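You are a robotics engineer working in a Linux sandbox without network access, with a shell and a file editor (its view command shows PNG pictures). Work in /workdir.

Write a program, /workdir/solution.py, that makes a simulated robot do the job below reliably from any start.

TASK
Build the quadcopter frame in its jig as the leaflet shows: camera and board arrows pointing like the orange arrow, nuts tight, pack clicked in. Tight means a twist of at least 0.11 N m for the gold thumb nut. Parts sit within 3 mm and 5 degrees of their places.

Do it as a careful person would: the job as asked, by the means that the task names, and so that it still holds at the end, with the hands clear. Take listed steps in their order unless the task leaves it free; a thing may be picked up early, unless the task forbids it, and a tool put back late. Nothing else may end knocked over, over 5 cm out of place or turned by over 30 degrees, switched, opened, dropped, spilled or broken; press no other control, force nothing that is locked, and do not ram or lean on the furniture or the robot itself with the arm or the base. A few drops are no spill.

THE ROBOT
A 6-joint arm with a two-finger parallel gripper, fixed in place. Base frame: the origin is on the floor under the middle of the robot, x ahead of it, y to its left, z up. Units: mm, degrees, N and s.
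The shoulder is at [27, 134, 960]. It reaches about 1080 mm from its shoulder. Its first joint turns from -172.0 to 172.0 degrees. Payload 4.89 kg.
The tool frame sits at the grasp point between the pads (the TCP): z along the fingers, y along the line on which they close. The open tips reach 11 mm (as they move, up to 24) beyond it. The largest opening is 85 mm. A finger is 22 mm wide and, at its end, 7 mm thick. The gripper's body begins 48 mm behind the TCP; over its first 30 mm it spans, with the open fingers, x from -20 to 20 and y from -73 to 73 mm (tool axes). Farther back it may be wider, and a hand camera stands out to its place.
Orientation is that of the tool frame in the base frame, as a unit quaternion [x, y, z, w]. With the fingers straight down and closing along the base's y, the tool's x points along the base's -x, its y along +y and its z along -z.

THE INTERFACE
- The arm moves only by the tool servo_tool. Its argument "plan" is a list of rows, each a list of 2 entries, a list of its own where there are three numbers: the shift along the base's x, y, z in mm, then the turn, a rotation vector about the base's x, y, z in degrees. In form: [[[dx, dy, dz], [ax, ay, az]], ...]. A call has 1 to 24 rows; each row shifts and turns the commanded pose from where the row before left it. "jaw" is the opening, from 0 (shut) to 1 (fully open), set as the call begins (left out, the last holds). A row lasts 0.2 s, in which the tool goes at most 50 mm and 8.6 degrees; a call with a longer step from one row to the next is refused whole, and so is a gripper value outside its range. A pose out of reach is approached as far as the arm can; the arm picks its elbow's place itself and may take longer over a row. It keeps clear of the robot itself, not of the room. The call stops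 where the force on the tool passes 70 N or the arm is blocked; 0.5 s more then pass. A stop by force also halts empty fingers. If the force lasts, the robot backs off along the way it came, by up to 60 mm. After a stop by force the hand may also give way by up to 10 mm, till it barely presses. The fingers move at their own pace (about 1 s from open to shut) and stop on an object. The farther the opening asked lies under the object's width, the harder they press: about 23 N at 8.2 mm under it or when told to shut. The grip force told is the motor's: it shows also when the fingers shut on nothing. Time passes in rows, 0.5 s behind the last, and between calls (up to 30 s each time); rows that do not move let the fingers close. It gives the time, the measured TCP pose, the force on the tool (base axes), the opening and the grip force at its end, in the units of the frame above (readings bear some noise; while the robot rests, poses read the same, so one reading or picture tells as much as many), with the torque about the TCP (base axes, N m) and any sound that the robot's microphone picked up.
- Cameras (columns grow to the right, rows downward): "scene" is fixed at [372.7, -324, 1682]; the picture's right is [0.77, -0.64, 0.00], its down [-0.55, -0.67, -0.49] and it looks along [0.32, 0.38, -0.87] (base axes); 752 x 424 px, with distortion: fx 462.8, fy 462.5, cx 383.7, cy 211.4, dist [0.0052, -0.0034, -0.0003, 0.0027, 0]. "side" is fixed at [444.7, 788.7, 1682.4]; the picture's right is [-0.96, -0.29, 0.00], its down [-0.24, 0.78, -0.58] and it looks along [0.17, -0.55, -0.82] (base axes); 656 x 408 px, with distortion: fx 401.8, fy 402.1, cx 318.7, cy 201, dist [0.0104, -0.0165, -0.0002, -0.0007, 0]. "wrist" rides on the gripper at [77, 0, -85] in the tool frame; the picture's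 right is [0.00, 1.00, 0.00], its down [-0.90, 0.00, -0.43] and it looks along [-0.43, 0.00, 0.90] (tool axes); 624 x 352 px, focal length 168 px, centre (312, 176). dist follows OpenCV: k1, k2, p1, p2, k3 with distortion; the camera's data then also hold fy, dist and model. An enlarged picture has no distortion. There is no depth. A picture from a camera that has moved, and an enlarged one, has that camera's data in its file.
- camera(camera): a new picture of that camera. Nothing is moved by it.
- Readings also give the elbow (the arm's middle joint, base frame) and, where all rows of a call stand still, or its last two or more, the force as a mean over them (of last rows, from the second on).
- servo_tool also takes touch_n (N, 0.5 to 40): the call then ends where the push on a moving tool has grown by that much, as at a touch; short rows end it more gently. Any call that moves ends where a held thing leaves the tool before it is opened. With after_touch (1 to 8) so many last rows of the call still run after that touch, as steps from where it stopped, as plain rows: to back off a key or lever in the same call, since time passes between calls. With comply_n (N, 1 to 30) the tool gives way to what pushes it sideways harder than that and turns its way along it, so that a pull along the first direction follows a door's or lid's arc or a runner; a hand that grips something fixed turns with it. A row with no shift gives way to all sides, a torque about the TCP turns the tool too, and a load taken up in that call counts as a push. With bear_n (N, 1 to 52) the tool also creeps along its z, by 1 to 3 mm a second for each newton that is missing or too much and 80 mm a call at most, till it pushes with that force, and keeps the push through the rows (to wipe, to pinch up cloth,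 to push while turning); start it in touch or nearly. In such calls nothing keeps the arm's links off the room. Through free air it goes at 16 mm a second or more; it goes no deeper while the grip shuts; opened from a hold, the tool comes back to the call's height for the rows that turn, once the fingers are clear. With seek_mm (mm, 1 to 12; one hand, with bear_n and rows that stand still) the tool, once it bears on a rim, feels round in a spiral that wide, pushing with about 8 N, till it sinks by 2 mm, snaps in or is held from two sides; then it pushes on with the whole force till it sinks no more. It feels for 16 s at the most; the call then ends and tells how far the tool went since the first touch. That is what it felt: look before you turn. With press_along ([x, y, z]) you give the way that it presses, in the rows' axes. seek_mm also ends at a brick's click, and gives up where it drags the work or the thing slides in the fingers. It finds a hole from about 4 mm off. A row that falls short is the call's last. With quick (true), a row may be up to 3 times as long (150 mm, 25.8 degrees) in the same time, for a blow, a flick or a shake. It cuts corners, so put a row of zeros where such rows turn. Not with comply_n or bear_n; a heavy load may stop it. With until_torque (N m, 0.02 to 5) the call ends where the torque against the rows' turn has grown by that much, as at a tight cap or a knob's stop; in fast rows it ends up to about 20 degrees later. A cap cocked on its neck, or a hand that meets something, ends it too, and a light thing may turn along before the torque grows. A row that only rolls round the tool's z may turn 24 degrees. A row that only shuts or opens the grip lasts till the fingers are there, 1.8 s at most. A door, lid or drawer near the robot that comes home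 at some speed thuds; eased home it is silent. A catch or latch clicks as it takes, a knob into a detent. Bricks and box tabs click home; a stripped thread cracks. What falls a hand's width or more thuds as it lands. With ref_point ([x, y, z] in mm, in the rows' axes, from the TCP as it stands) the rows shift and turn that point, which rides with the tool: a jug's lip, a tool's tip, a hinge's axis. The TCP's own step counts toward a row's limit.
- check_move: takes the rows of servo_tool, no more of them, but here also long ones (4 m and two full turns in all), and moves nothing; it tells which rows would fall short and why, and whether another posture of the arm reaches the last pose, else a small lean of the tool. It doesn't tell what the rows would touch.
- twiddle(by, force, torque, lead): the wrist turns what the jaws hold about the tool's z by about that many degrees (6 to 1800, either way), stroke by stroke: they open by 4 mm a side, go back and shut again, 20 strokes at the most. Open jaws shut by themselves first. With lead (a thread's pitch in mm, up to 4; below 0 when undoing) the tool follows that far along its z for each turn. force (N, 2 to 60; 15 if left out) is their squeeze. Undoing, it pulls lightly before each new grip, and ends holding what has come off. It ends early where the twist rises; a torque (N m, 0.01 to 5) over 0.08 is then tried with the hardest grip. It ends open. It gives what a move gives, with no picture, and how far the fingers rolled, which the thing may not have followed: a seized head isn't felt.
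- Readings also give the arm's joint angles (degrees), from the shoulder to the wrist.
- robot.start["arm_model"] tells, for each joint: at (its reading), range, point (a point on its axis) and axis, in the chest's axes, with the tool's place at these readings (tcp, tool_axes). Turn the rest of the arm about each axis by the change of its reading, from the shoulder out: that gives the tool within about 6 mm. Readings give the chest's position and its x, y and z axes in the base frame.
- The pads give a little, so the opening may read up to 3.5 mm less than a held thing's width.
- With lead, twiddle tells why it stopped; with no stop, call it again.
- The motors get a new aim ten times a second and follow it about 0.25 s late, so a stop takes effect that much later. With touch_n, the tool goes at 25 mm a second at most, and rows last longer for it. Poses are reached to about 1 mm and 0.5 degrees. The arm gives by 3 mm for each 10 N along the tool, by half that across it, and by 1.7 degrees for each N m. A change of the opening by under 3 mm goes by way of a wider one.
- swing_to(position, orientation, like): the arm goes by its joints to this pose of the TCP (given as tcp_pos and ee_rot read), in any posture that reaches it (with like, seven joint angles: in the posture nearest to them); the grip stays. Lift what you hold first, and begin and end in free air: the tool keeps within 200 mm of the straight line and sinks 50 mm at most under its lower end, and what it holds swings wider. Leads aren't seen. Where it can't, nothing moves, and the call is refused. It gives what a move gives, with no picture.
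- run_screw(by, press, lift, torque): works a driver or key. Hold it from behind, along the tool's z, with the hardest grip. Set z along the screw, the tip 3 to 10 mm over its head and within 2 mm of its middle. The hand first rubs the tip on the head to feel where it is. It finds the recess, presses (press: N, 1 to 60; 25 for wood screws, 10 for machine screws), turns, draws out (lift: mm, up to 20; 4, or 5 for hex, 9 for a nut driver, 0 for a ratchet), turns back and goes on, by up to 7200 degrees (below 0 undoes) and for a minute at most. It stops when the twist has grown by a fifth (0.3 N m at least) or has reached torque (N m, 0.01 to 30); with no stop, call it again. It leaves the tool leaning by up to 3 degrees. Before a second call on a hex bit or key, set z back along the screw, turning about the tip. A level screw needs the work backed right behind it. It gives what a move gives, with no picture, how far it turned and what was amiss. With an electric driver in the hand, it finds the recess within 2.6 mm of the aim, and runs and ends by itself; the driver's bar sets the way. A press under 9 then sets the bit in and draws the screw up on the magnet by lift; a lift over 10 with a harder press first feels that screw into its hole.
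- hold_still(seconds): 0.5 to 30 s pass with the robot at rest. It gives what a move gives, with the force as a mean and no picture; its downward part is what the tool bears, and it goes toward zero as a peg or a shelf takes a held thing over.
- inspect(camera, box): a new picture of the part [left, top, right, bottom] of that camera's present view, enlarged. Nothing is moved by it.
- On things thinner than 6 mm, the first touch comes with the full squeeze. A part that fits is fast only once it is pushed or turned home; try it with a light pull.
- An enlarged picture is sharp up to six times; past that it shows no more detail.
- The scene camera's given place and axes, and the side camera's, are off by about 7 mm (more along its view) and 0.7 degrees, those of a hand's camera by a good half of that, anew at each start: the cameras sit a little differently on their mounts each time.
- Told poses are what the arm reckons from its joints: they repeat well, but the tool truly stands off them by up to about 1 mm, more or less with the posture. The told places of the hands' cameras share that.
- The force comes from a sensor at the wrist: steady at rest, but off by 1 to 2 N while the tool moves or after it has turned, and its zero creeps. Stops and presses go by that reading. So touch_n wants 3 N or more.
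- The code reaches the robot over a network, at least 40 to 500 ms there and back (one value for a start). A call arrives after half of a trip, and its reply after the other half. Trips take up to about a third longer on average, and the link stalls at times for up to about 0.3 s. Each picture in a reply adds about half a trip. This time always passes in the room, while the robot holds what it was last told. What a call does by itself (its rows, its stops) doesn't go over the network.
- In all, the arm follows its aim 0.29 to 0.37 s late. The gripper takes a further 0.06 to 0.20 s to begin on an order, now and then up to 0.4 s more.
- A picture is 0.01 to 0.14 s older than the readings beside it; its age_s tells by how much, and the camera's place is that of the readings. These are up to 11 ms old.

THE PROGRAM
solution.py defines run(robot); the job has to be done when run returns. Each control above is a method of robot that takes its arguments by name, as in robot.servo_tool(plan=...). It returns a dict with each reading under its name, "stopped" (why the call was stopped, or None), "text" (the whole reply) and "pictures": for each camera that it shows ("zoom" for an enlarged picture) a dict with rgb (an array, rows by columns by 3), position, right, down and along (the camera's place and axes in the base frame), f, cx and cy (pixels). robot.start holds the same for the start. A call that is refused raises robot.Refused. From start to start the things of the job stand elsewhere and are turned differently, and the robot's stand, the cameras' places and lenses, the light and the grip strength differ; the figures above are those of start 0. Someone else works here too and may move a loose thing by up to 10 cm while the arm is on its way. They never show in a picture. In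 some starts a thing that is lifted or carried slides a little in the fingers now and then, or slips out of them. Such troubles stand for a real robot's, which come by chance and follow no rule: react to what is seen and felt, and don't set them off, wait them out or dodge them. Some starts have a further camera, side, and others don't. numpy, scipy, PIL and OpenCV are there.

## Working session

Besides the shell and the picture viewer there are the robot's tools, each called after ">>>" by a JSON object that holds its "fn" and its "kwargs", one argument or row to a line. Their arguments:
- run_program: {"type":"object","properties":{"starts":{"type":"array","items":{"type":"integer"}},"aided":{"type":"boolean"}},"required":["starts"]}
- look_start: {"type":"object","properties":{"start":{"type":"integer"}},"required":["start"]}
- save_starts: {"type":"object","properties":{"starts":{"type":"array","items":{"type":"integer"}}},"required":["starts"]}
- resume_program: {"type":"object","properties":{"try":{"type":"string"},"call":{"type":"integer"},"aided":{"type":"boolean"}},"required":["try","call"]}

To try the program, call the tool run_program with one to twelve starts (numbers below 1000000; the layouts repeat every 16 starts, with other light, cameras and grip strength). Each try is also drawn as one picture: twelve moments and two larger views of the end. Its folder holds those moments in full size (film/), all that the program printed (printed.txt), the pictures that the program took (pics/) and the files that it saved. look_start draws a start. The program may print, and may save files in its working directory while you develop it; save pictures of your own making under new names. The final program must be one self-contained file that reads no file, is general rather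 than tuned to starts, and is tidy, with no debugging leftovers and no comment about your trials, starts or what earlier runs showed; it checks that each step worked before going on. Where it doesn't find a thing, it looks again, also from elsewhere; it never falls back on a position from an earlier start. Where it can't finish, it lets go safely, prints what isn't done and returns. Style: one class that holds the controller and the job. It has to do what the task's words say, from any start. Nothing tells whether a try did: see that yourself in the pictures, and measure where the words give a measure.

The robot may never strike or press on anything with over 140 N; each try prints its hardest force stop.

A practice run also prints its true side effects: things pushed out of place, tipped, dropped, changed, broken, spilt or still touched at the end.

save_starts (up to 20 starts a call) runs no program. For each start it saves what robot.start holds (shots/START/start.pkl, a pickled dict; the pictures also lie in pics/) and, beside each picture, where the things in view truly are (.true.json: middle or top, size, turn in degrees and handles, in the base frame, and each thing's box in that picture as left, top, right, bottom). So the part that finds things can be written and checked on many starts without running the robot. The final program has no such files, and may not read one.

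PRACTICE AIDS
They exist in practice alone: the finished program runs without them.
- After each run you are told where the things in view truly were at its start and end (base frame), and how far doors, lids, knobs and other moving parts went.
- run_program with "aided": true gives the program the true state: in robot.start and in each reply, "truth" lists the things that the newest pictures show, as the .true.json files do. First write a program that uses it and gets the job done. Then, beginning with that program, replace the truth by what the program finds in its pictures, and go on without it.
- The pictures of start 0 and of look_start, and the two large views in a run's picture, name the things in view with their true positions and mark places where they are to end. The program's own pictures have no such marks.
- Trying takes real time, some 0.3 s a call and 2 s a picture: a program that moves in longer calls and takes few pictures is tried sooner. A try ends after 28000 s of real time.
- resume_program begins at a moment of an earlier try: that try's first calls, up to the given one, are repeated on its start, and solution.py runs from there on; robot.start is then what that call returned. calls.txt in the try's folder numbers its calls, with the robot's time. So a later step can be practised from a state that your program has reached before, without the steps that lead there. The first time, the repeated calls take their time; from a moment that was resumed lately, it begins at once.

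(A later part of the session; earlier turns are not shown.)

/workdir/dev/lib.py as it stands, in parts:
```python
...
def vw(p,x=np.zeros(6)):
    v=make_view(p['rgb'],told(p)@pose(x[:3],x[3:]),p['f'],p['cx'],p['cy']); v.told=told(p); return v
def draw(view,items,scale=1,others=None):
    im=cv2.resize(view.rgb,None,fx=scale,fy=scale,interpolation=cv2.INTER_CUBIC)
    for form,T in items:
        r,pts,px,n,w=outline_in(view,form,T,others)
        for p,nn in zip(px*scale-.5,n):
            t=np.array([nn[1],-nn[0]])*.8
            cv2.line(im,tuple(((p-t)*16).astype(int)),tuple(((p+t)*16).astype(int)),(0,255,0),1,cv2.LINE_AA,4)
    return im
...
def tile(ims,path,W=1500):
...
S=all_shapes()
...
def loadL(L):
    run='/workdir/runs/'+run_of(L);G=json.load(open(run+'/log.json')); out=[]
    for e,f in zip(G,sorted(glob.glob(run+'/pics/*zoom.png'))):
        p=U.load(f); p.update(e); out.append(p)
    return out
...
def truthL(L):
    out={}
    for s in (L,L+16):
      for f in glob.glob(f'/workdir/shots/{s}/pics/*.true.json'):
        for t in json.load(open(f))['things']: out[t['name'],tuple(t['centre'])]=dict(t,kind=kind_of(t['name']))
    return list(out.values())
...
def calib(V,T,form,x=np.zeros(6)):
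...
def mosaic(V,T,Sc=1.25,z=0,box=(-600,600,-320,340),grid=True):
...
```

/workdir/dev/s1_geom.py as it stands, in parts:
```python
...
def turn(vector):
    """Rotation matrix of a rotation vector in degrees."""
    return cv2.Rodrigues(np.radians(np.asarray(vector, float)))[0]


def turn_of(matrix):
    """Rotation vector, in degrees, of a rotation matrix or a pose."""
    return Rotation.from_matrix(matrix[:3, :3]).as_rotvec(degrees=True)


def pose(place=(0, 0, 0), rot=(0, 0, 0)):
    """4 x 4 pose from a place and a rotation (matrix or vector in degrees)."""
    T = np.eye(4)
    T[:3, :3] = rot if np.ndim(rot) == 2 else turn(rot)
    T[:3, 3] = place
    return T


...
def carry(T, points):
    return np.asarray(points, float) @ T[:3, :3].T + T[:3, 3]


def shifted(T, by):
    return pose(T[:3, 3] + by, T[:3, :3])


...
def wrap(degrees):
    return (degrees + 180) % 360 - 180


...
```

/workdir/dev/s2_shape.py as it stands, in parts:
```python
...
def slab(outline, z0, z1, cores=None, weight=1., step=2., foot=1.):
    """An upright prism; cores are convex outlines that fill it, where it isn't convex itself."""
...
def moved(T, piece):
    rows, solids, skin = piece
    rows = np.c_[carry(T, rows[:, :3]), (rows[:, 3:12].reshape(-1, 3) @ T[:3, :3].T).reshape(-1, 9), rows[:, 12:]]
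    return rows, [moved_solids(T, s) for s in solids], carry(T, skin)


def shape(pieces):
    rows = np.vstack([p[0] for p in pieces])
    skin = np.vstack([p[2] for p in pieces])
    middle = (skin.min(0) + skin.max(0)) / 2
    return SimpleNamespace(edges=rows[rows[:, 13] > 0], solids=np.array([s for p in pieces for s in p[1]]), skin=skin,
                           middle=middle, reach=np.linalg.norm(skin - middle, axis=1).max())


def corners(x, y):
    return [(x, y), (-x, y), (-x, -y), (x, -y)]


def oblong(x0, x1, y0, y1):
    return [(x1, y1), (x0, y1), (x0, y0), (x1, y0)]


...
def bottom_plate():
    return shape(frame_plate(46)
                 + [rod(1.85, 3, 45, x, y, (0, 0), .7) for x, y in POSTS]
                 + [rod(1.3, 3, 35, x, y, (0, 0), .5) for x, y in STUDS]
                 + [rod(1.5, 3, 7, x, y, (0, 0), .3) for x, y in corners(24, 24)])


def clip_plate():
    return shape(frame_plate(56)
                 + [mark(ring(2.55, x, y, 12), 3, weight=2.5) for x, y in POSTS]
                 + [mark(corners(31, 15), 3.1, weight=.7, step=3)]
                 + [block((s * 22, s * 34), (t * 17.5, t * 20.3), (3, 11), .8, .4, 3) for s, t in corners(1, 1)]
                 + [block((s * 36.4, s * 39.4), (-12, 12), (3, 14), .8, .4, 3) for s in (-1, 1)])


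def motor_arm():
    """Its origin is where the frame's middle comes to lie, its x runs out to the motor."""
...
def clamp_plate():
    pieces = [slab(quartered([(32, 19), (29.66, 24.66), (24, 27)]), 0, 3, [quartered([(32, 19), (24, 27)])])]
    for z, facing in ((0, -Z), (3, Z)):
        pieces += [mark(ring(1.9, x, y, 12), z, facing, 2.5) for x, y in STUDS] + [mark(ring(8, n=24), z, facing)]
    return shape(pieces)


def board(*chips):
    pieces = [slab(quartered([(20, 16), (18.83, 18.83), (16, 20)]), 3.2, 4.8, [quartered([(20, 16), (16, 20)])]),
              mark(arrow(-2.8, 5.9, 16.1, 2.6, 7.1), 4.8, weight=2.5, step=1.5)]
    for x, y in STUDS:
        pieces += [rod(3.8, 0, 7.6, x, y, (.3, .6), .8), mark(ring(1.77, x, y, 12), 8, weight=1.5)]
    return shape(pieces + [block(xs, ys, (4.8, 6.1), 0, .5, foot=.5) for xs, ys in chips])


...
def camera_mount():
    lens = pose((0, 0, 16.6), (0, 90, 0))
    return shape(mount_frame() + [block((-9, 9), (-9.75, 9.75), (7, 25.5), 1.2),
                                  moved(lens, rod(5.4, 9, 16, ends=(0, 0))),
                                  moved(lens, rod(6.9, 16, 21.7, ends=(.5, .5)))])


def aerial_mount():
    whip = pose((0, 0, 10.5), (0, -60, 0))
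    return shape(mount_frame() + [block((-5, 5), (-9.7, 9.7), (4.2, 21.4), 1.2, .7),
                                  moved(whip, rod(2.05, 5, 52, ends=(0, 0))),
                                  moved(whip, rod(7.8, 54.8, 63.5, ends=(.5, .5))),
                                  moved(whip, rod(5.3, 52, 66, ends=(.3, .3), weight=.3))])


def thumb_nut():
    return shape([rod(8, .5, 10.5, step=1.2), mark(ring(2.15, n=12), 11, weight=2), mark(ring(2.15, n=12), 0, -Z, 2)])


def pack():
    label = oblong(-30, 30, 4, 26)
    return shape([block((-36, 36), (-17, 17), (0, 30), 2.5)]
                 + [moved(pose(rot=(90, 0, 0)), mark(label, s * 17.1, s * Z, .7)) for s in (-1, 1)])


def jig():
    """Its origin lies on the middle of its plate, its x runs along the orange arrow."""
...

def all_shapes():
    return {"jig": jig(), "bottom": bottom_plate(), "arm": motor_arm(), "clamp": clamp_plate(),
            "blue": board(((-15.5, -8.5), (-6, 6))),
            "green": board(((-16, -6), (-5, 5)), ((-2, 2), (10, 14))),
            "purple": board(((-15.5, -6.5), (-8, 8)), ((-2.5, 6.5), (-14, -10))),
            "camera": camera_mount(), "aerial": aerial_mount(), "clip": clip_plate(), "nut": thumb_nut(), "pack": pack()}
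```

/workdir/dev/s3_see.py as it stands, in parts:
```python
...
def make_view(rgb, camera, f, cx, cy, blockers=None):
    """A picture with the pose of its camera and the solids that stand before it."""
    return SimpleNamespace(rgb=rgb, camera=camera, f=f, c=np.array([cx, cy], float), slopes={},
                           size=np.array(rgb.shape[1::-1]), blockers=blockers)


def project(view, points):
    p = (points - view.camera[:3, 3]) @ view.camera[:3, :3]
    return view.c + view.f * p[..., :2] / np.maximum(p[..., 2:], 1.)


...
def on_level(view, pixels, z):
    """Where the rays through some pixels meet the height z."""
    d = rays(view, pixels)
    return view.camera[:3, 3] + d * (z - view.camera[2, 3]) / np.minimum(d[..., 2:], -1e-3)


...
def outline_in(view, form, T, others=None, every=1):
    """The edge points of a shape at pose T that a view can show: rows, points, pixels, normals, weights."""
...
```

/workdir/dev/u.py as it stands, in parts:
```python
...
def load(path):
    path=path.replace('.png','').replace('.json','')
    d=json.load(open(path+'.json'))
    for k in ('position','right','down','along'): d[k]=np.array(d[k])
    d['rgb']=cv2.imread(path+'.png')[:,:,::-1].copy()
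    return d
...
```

View /tmp/v0.png

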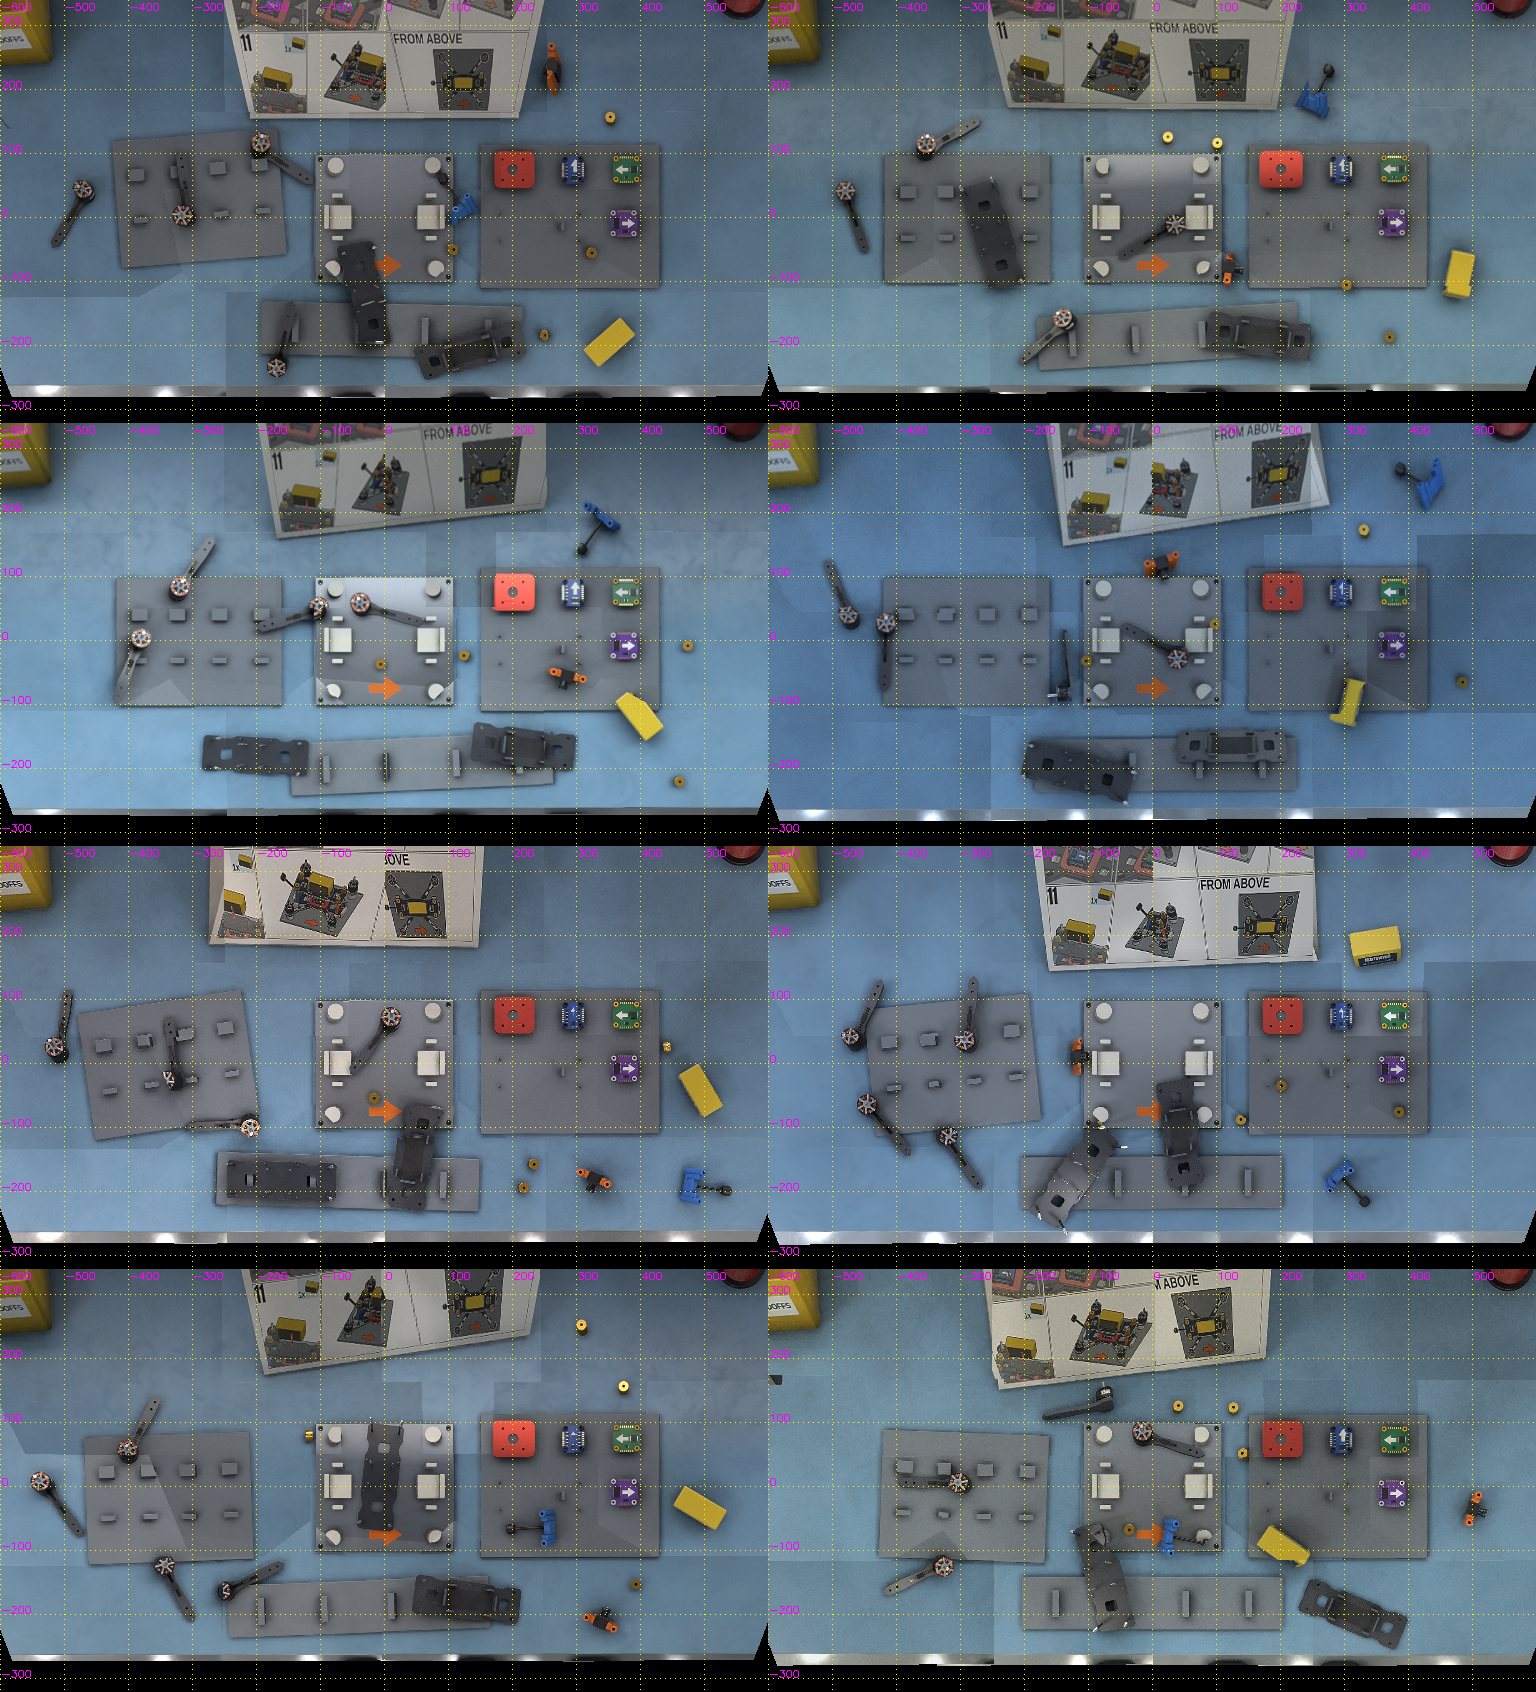

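View /tmp/v1.png

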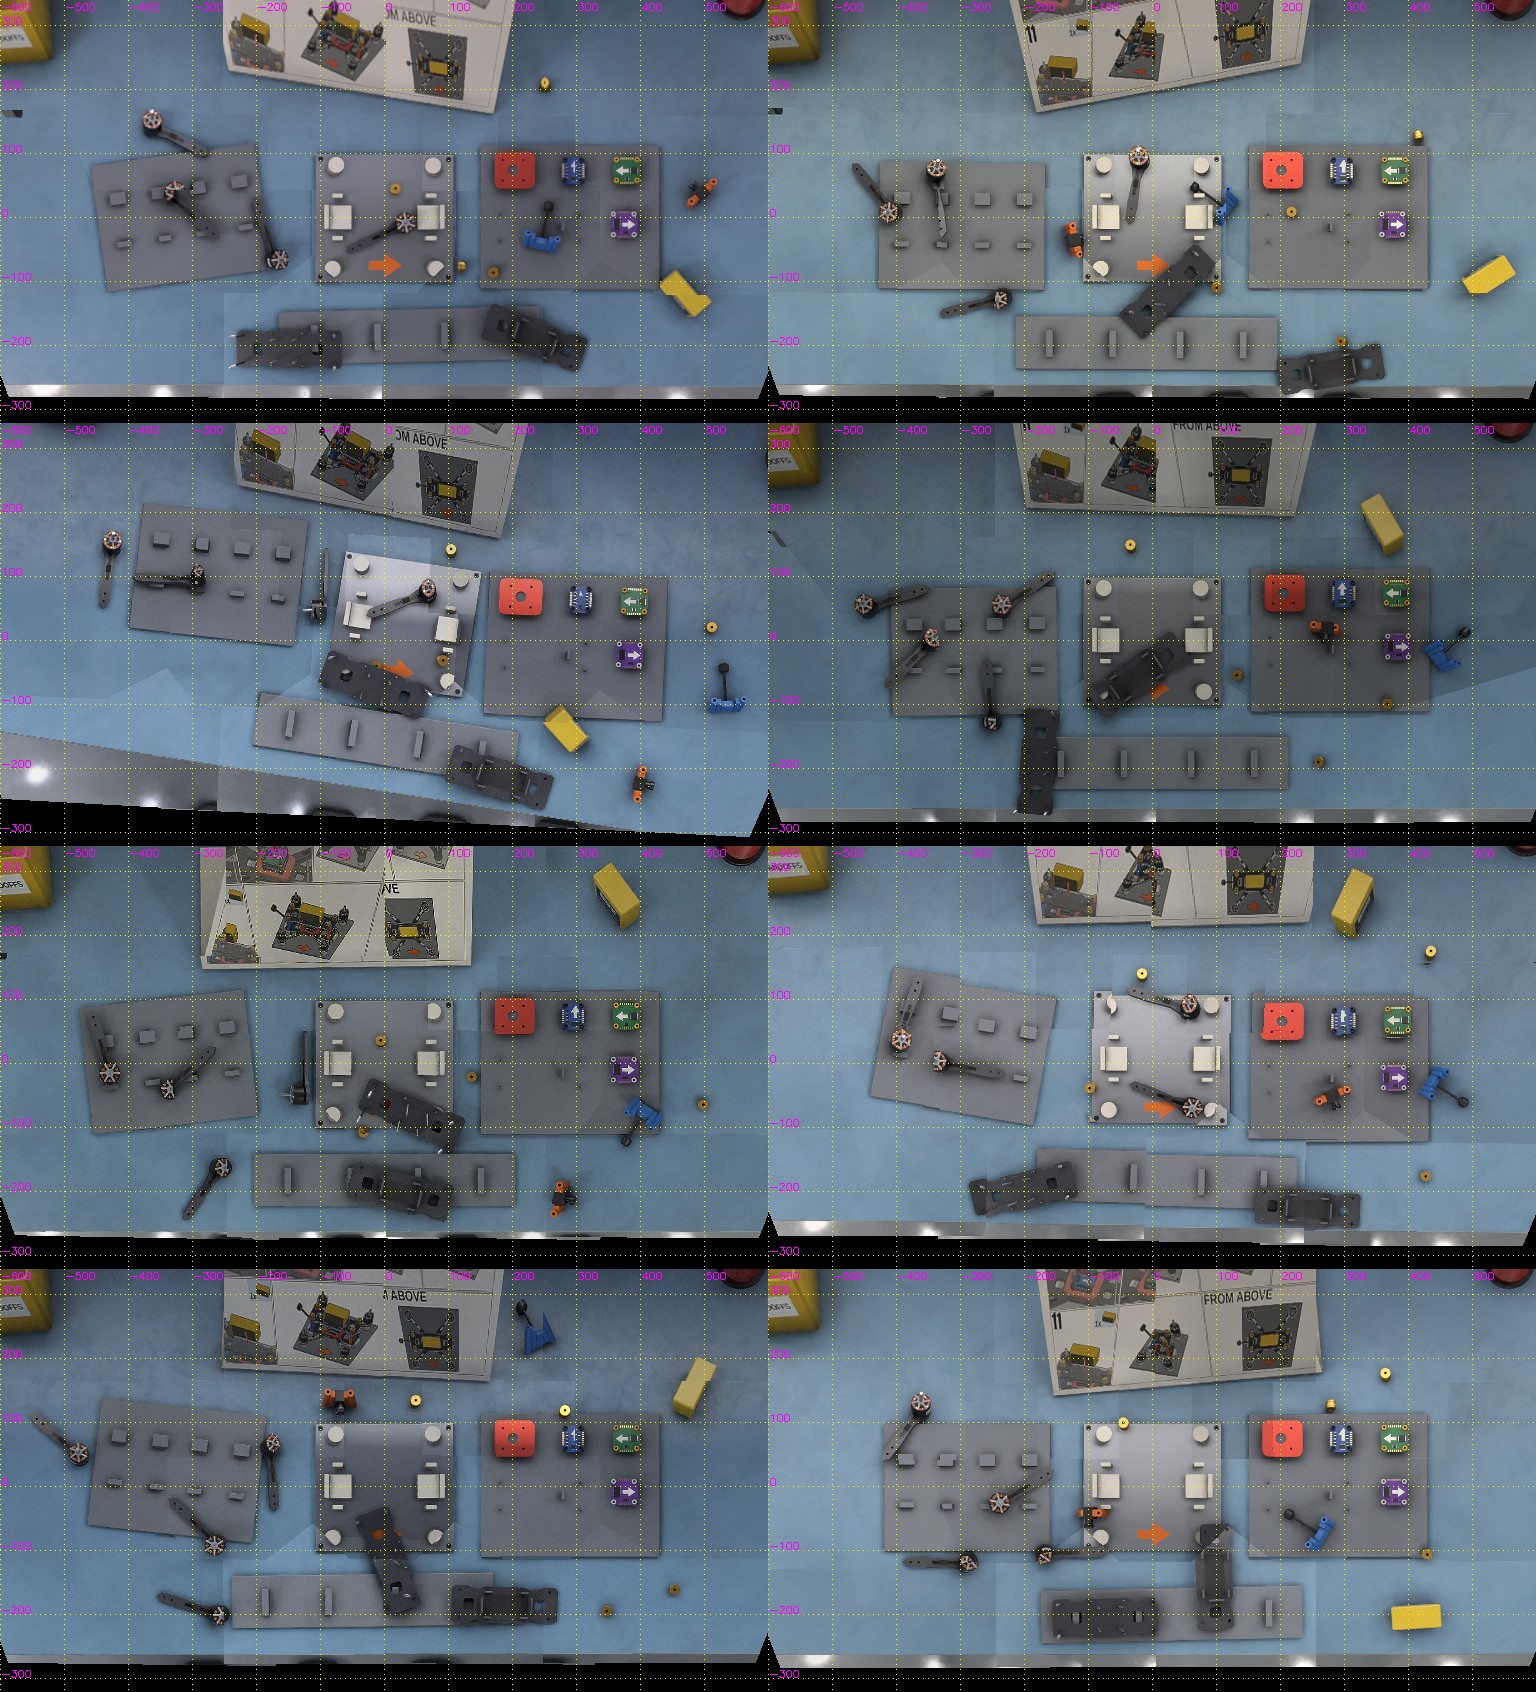

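```bash
cd /workdir/dev; cat > t5.py <<'E'
exec(open('/workdir/dev/lib.py').read())
C=pickle.load(open('calibs.pkl','rb'))
for L,J in ((10,pose((745,100,746),(0,0,-90))),(13,pose((795,0,746),(0,0,-90)))):
    x,T,sd=calib([vw(p) for p in loadL(L) if p['tag'] in('jig','jig0')],J,S['jig']);C[L]=(x,T);print(x,T[:3,3],turn_of(T))
pickle.dump(C,open('calibs.pkl','wb'))
def M(L,box,z,Sc=2.2):
    x,T=C[L];return mosaic([vw(p,x) for p in loadL(L) if p['tag']=='survey'],T,Sc,z,box,1)
x,T=C[3];Q=[p for p in loadL(3) if p['tag']=='survey']
tile([M(3,(-440,-140,-120,120),10),M(14,(130,450,-120,120),0),M(9,(-240,220,-260,-130),12),Q[10]['rgb'],Q[11]['rgb']],'/tmp/v.png')
E
python t5.py
```

```text
[ 5.7  -4.22 -0.91  0.17  0.38  0.34] [744.41  99.91 746.13] [ -0.08  -0.06 -90.15]
[ 2.01  3.73 -1.45  0.09  0.34 -0.1 ] [794.94   0.11 746.21] [  0.05  -0.1  -90.01]
```

View /tmp/v.png

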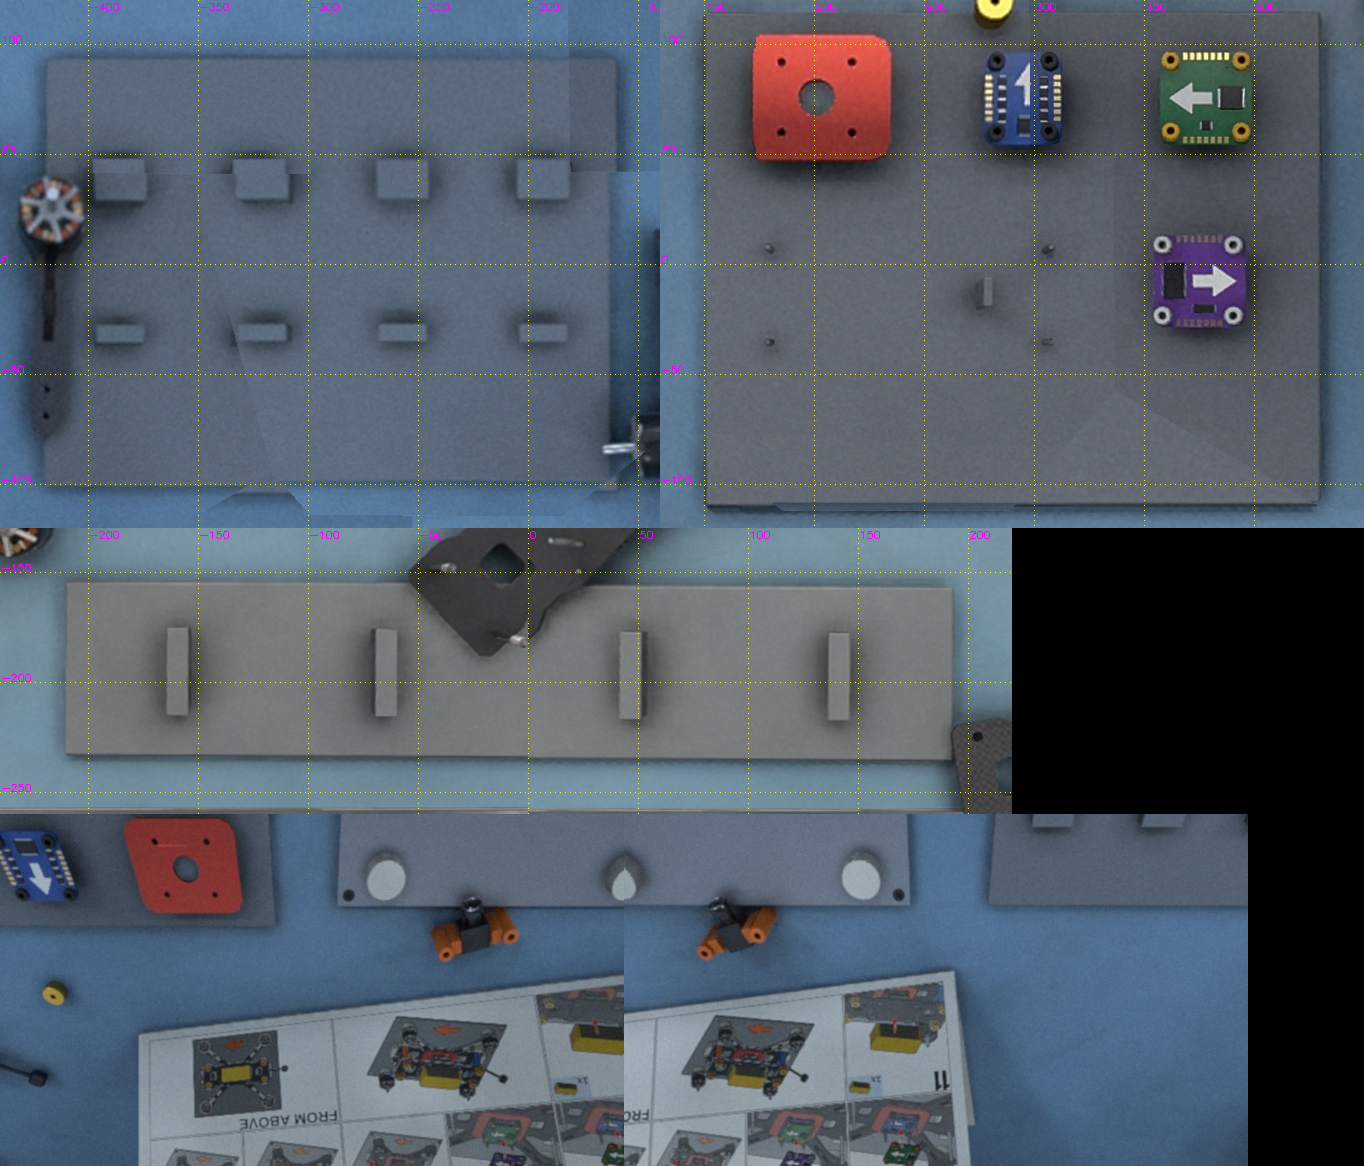

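```bash
cd /workdir/dev; cat > t6.py <<'E'
exec(open('/workdir/dev/lib.py').read())
C=pickle.load(open('calibs.pkl','rb'))
ims=[]
for L in (0,4):
    x,T=C[L];Q=loadL(L)
    def leaf(w,h,a): return shape([moved(pose(rot=(a,0,0)),slab(oblong(-w/2,w/2,0,h),-2,0,step=6))])
    T0=T@pose(((0,155,-6) if L==0 else (-62,183,-6)))
    V=[vw(p,x) for p in Q if p['tag'] in('over','survey')]
    best=max((((r:=fit(leaf(420,h,a),T0,V,8,(20,20,1,.1,.1,5),finest=1.5)).score,h,a,r.T) for h in (297,) for a in range(56,82,2)),key=lambda t:t[0]);print(best[:3],(inv(T)@best[3])[:3,3])
    ims+=[draw(v,[(leaf(420,best[1],best[2]),best[3])]) for v in V[:2]]
    sc=U.load(f'/workdir/shots/{L}/pics/000_scene.png');ims.append(draw(vw(sc),[(leaf(420,best[1],best[2]),best[3])])[:352,200:])
tile(ims,'/tmp/v.png',1900)
E
python t6.py
```

```text
(0.8286709680669527, 297, 60) [ -0.3  157.08  -1.75]
(0.6964592790807879, 297, 60) [-63.34 183.96  -5.14]
```

View /tmp/v.png

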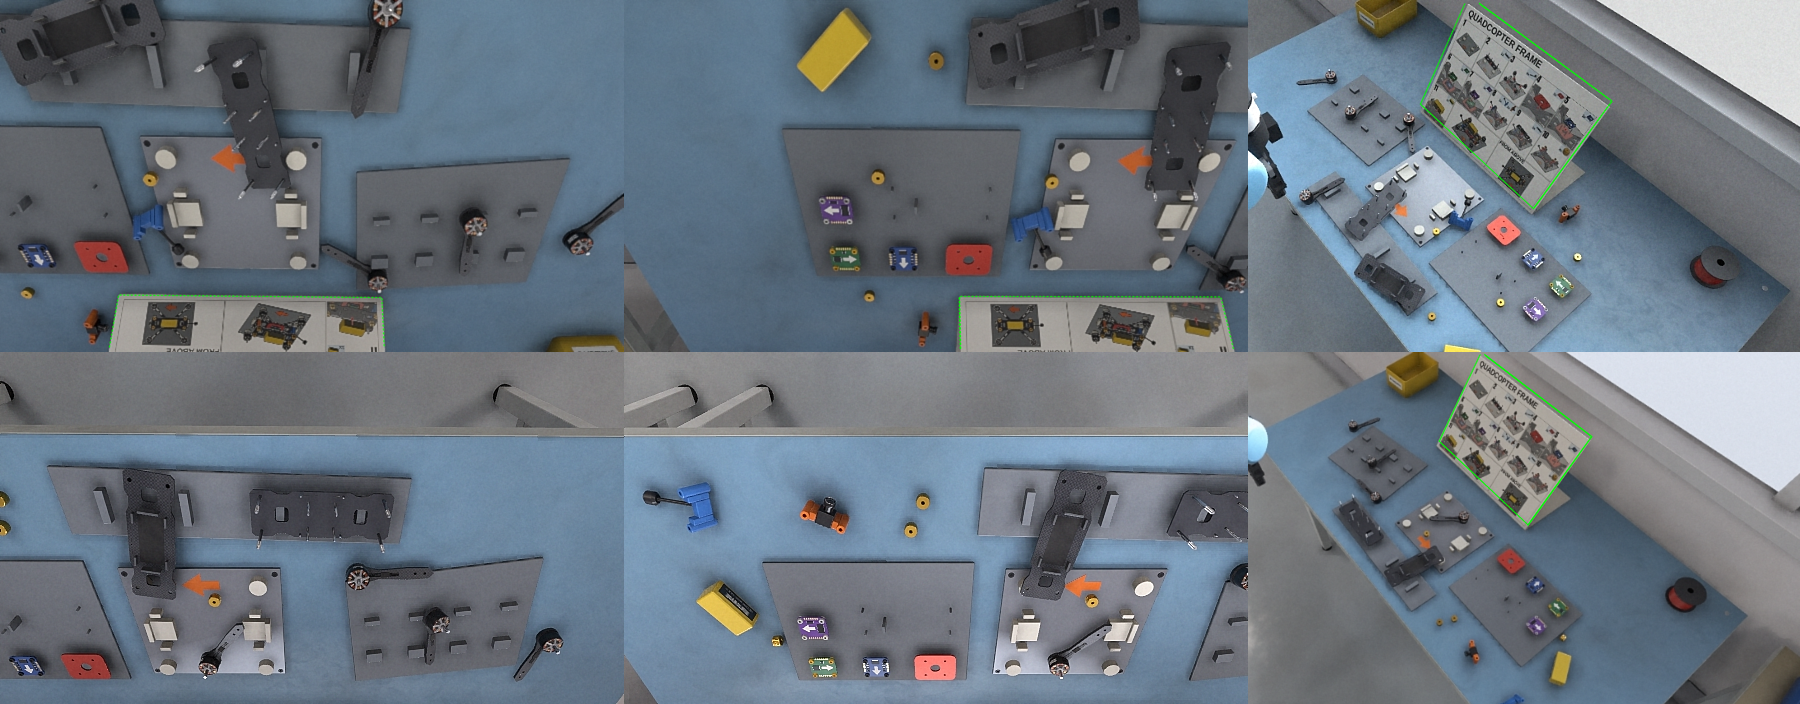

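```bash
cd /workdir/dev
python - <<'E'
s=open('s2_shape.py').read()
i=s.index('def all_shapes')
s=s[:i]+'''def tray(x, y, rests):
    """A flat tray with some rests on it, each given by its middle, its half sizes and its height."""
    return shape([slab(corners(x, y), -6, 0, step=6, foot=0)]
                 + [slab(oblong(a - da, a + da, b - db, b + db), 0, h, step=3, foot=0) for a, b, da, db, h in rests])


def leaflet():
    sheet = pose((0, 0, 3), (60, 0, 0))
    return shape([moved(sheet, slab(oblong(-210, 210, 0, 297), -2, 0, step=8, foot=0)),
                  slab(oblong(-210, 210, 0, 160), 0, 3, step=40, weight=0)])


def all_shapes():
    return {"jig": jig(), "leaflet": leaflet(),
            "arm tray": tray(130, 98, [(x, y, dx, dy, 10) for x in (-96, -32, 32, 96)
                                       for y, dx, dy in ((40, 12, 9), (-30, 11, 4))]),
            "plate tray": tray(201, 39, [(x, 0, 5, 20, 12) for x in (-150.5, -55.5, 55.5, 150.5)]),
            "board tray": tray(140, 112, [(x, y, 1.5, 1.5, 9) for x in (-110, 15) for y in (4, -38)]
                               + [(-13, -15, 2, 6, 20)]),
            "bottom": bottom_plate(), "arm": motor_arm(), "clamp": clamp_plate(),
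            "blue": board(((-15.5, -8.5), (-6, 6))),
            "green": board(((-16, -6), (-5, 5)), ((-2, 2), (10, 14))),
            "purple": board(((-15.5, -6.5), (-8, 8)), ((-2.5, 6.5), (-14, -10))),
            "camera": camera_mount(), "aerial": aerial_mount(), "clip": clip_plate(), "nut": thumb_nut(), "pack": pack()}

'''
open('s2_shape.py','w').write(s)
E
sed -i 's/s\[0-3\]_/s[0-4]_/' lib.py
cat > s4_find.py <<'E'
# ---------------------------------------------------------------- finding things anywhere
# Pictures are swept through a grid of cells over the table. Each cell gathers how well the views
# show an edge of each direction, and each colour, there; a shape is then slid over that grid.

CELL, BINS, LAYERS = 3., 8, 24

# Hue and its tolerance in degrees, and the least saturation.
COLOURS = {"red": (4, 14, .45), "orange": (22, 11, .45), "yellow": (45, 12, .3), "green": (150, 40, .25),
           "blue": (220, 16, .5), "purple": (272, 22, .3)}
TINTS = list(COLOURS) + ["dark"]


def tints(rgb):
    """How much each pixel is of each tint, 0 to 1."""
    hue, saturation, value = cv2.split(cv2.cvtColor(rgb.astype(np.float32) + 1, cv2.COLOR_RGB2HSV))
    maps = [np.clip(1.5 - abs(wrap(hue - h)) / dh, 0, 1) * np.clip((saturation - s) / .1 + .5, 0, 1)
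            for h, dh, s in COLOURS.values()]
    return maps + [np.clip((.8 - value / np.median(value)) / .2, 0, 1) * np.clip((.5 - saturation) / .1, 0, 1)]


def edge_maps(rgb):
    """How clearly an edge of each direction runs near each pixel, less what mere texture would give."""
    image = cv2.GaussianBlur(np.log(rgb.astype(np.float32) + 30), (0, 0), .7)
    gx, gy = (cv2.Sobel(image, cv2.CV_32F, k, 1 - k, scale=1 / 8) for k in (1, 0))
    xx, xy, yy = (cv2.GaussianBlur((a * b).sum(2), (0, 0), .7) for a, b in ((gx, gx), (gx, gy), (gy, gy)))
    power = xx + yy + .025 ** 2
    near = cv2.getStructuringElement(cv2.MORPH_ELLIPSE, (5, 5))
    maps = [cv2.dilate(np.maximum(((xx - yy) * math.cos(a) + 2 * xy * math.sin(a)) / power, 0) ** 3, near)
            for a in np.arange(BINS) * 2 * math.pi / BINS]
    texture = .5 * sum(maps) / BINS
    return [np.maximum(m - texture, 0) for m in maps]


def sweep(views, low, high, floor):
    """The grid of evidence between two corners: layers of height, channels, rows, columns."""
    low, high = np.asarray(low[:2], float), np.asarray(high[:2], float)
    size = tuple(int(n) for n in (high - low) / CELL + 1)
    total = np.zeros((LAYERS, size[1], size[0], BINS + len(TINTS) + 1), np.float32)
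    for view in views:
        eye = view.camera[:3, 3]
        ground = on_level(view, np.array(corners(.5, .5)) * view.size + view.size / 2, floor)[:, :2]
        a, b = np.maximum(ground.min(0), low - 60), np.minimum(ground.max(0), high + 60)
        if (b - a < 20).any():
            continue
        xs, ys = np.meshgrid(np.arange(a[0], b[0]), np.arange(a[1], b[1]))
        pixels = project(view, np.dstack([xs, ys, 0 * xs + floor])).astype(np.float32)
        blur = max(.3, .4 * view.f / (eye[2] - floor))
        flat = cv2.remap(cv2.GaussianBlur(view.rgb, (0, 0), blur), pixels - .5, None, cv2.INTER_LINEAR,
                         borderMode=cv2.BORDER_REFLECT)
        inside = ((pixels > 3) & (pixels < view.size - 3)).all(2).astype(np.float32)
        maps = [cv2.blur(m * inside, (3, 3)) for m in edge_maps(flat) + tints(flat) + [1]]
        stack = np.dstack(maps)
        for layer in range(LAYERS):
            k = (eye[2] - floor) / (eye[2] - floor - layer * CELL)
            to_flat = np.c_[np.eye(2) * k * CELL, eye[:2] + k * (low - eye[:2]) - a]
            total[layer] += cv2.warpAffine(stack, to_flat, size, flags=cv2.INTER_NEAREST | cv2.WARP_INVERSE_MAP)
    grid = [(255 * t[..., :-1] / (t[..., -1:] + .1)).astype(np.uint16).transpose(2, 0, 1) for t in total]
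    return SimpleNamespace(cells=np.array(grid), corner=np.r_[low, floor])


def stencil(form, R, spots, count=56):
    """Some edge points of a shape turned by R and seen from above, with their tangents, and its tinted spots."""
    T = pose(-R @ form.middle, R)
    T[2, 3] = -(form.skin @ R[2]).min()
    above = make_view(np.zeros((2000, 2000, 0)), pose((0, 0, 1500), (180, 0, 0)), 1500, 1000, 1000)
    rows, points, _, _, weight = outline_in(above, form, T)
    weight = weight * (points[:, 2] < (LAYERS - 1) * CELL)
    pick = np.searchsorted(weight.cumsum(), (np.arange(count) + .5) / count * weight.sum())
    return T, points[pick], form.edges[rows[pick], 3:6] @ R.T, carry(T, spots)


def slide(grid, form, ways, lifts, tint, spots, symmetry, count):
    """The likeliest poses of a shape in a grid. ways are its leans at rest, lifts its heights over the table."""
    layers, channels, height, width = grid.cells.shape
    flat = grid.cells.reshape(layers, channels, -1)
    margin = int(form.reach / CELL + 2) * (width + 1)
    flat = np.pad(flat, ((0, 0), (0, 0), (margin, margin))) if margin > 0 else flat
    best, which, poses = np.zeros(height * width, np.uint16), np.zeros(height * width, np.int32), []
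    for way in ways:
        T, points, tangents, inner = stencil(form, turn(way), spots)
        turns = 1 if symmetry == 0 and not any(way) else int(form.reach * 1.15 / max(symmetry, 1) + 6)
        for yaw in np.arange(turns) * 360 / turns / (symmetry if symmetry and symmetry < 3 and ways == ways else 1):
            R = turn(yaw * Z)
            t = tangents @ R.T
            bins = np.round((np.arctan2(t[:, 1], t[:, 0]) / math.pi + .5) * BINS).astype(int) % BINS
            channel = np.r_[bins, np.full(len(inner), BINS + TINTS.index(tint))]
            for lift in lifts:
                cell = np.round((np.r_[points, inner] @ R.T + lift * Z) / CELL).astype(int)
                score = np.zeros_like(best)
                for c, z, at in zip(channel, cell[:, 2].clip(0, layers - 1), margin + cell[:, 1] * width + cell[:, 0]):
                    score += flat[z, c, at:at + len(score)]
                np.putmask(which, score > best, len(poses))
                np.maximum(best, score, out=best)
                poses.append(pose(lift * Z, R) @ T)
    best, found = best.reshape(height, width), []
    for _ in range(count):
        y, x = np.unravel_index(best.argmax(), best.shape)
        found.append((best[y, x] / 255 / len(channel), shifted(poses[which[y * width + x]], grid.corner + (x * CELL, y * CELL, 0))))
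        best[max(y - 2, 0):y + 3, max(x - 2, 0):x + 3] = 0
    return found

E
cat > t7.py <<'E'
exec(open('/workdir/dev/lib.py').read())
C=pickle.load(open('calibs.pkl','rb'))
L=int(sys.argv[1]);x,T=C[L];V=[vw(p,x) for p in loadL(L) if p['tag'] in('survey','jig0')]
t=time.time();g=sweep(V,T[:3,3]-(310,620,0),T[:3,3]+(320,620,0),T[2,3]-6);print(time.time()-t,g.cells.shape)
c=g.cells.astype(np.uint8)
ims=[np.dstack([c[z,0:8].max(0).T]*3) for z in (1,2,5,8)]+[np.dstack([c[4,8].T,c[4,11].T,c[4,12].T]),np.dstack([c[4,9].T,c[4,10].T,c[4,13].T]),np.dstack([c[4,14].T]*3)]
tile([cv2.resize(np.ascontiguousarray(i[::-1,::-1]),None,fx=1.7,fy=1.7) for i in ims],'/tmp/v.png')
E
python t7.py 3
```

```text
1.3955962657928467 (24, 15, 414, 211)
```

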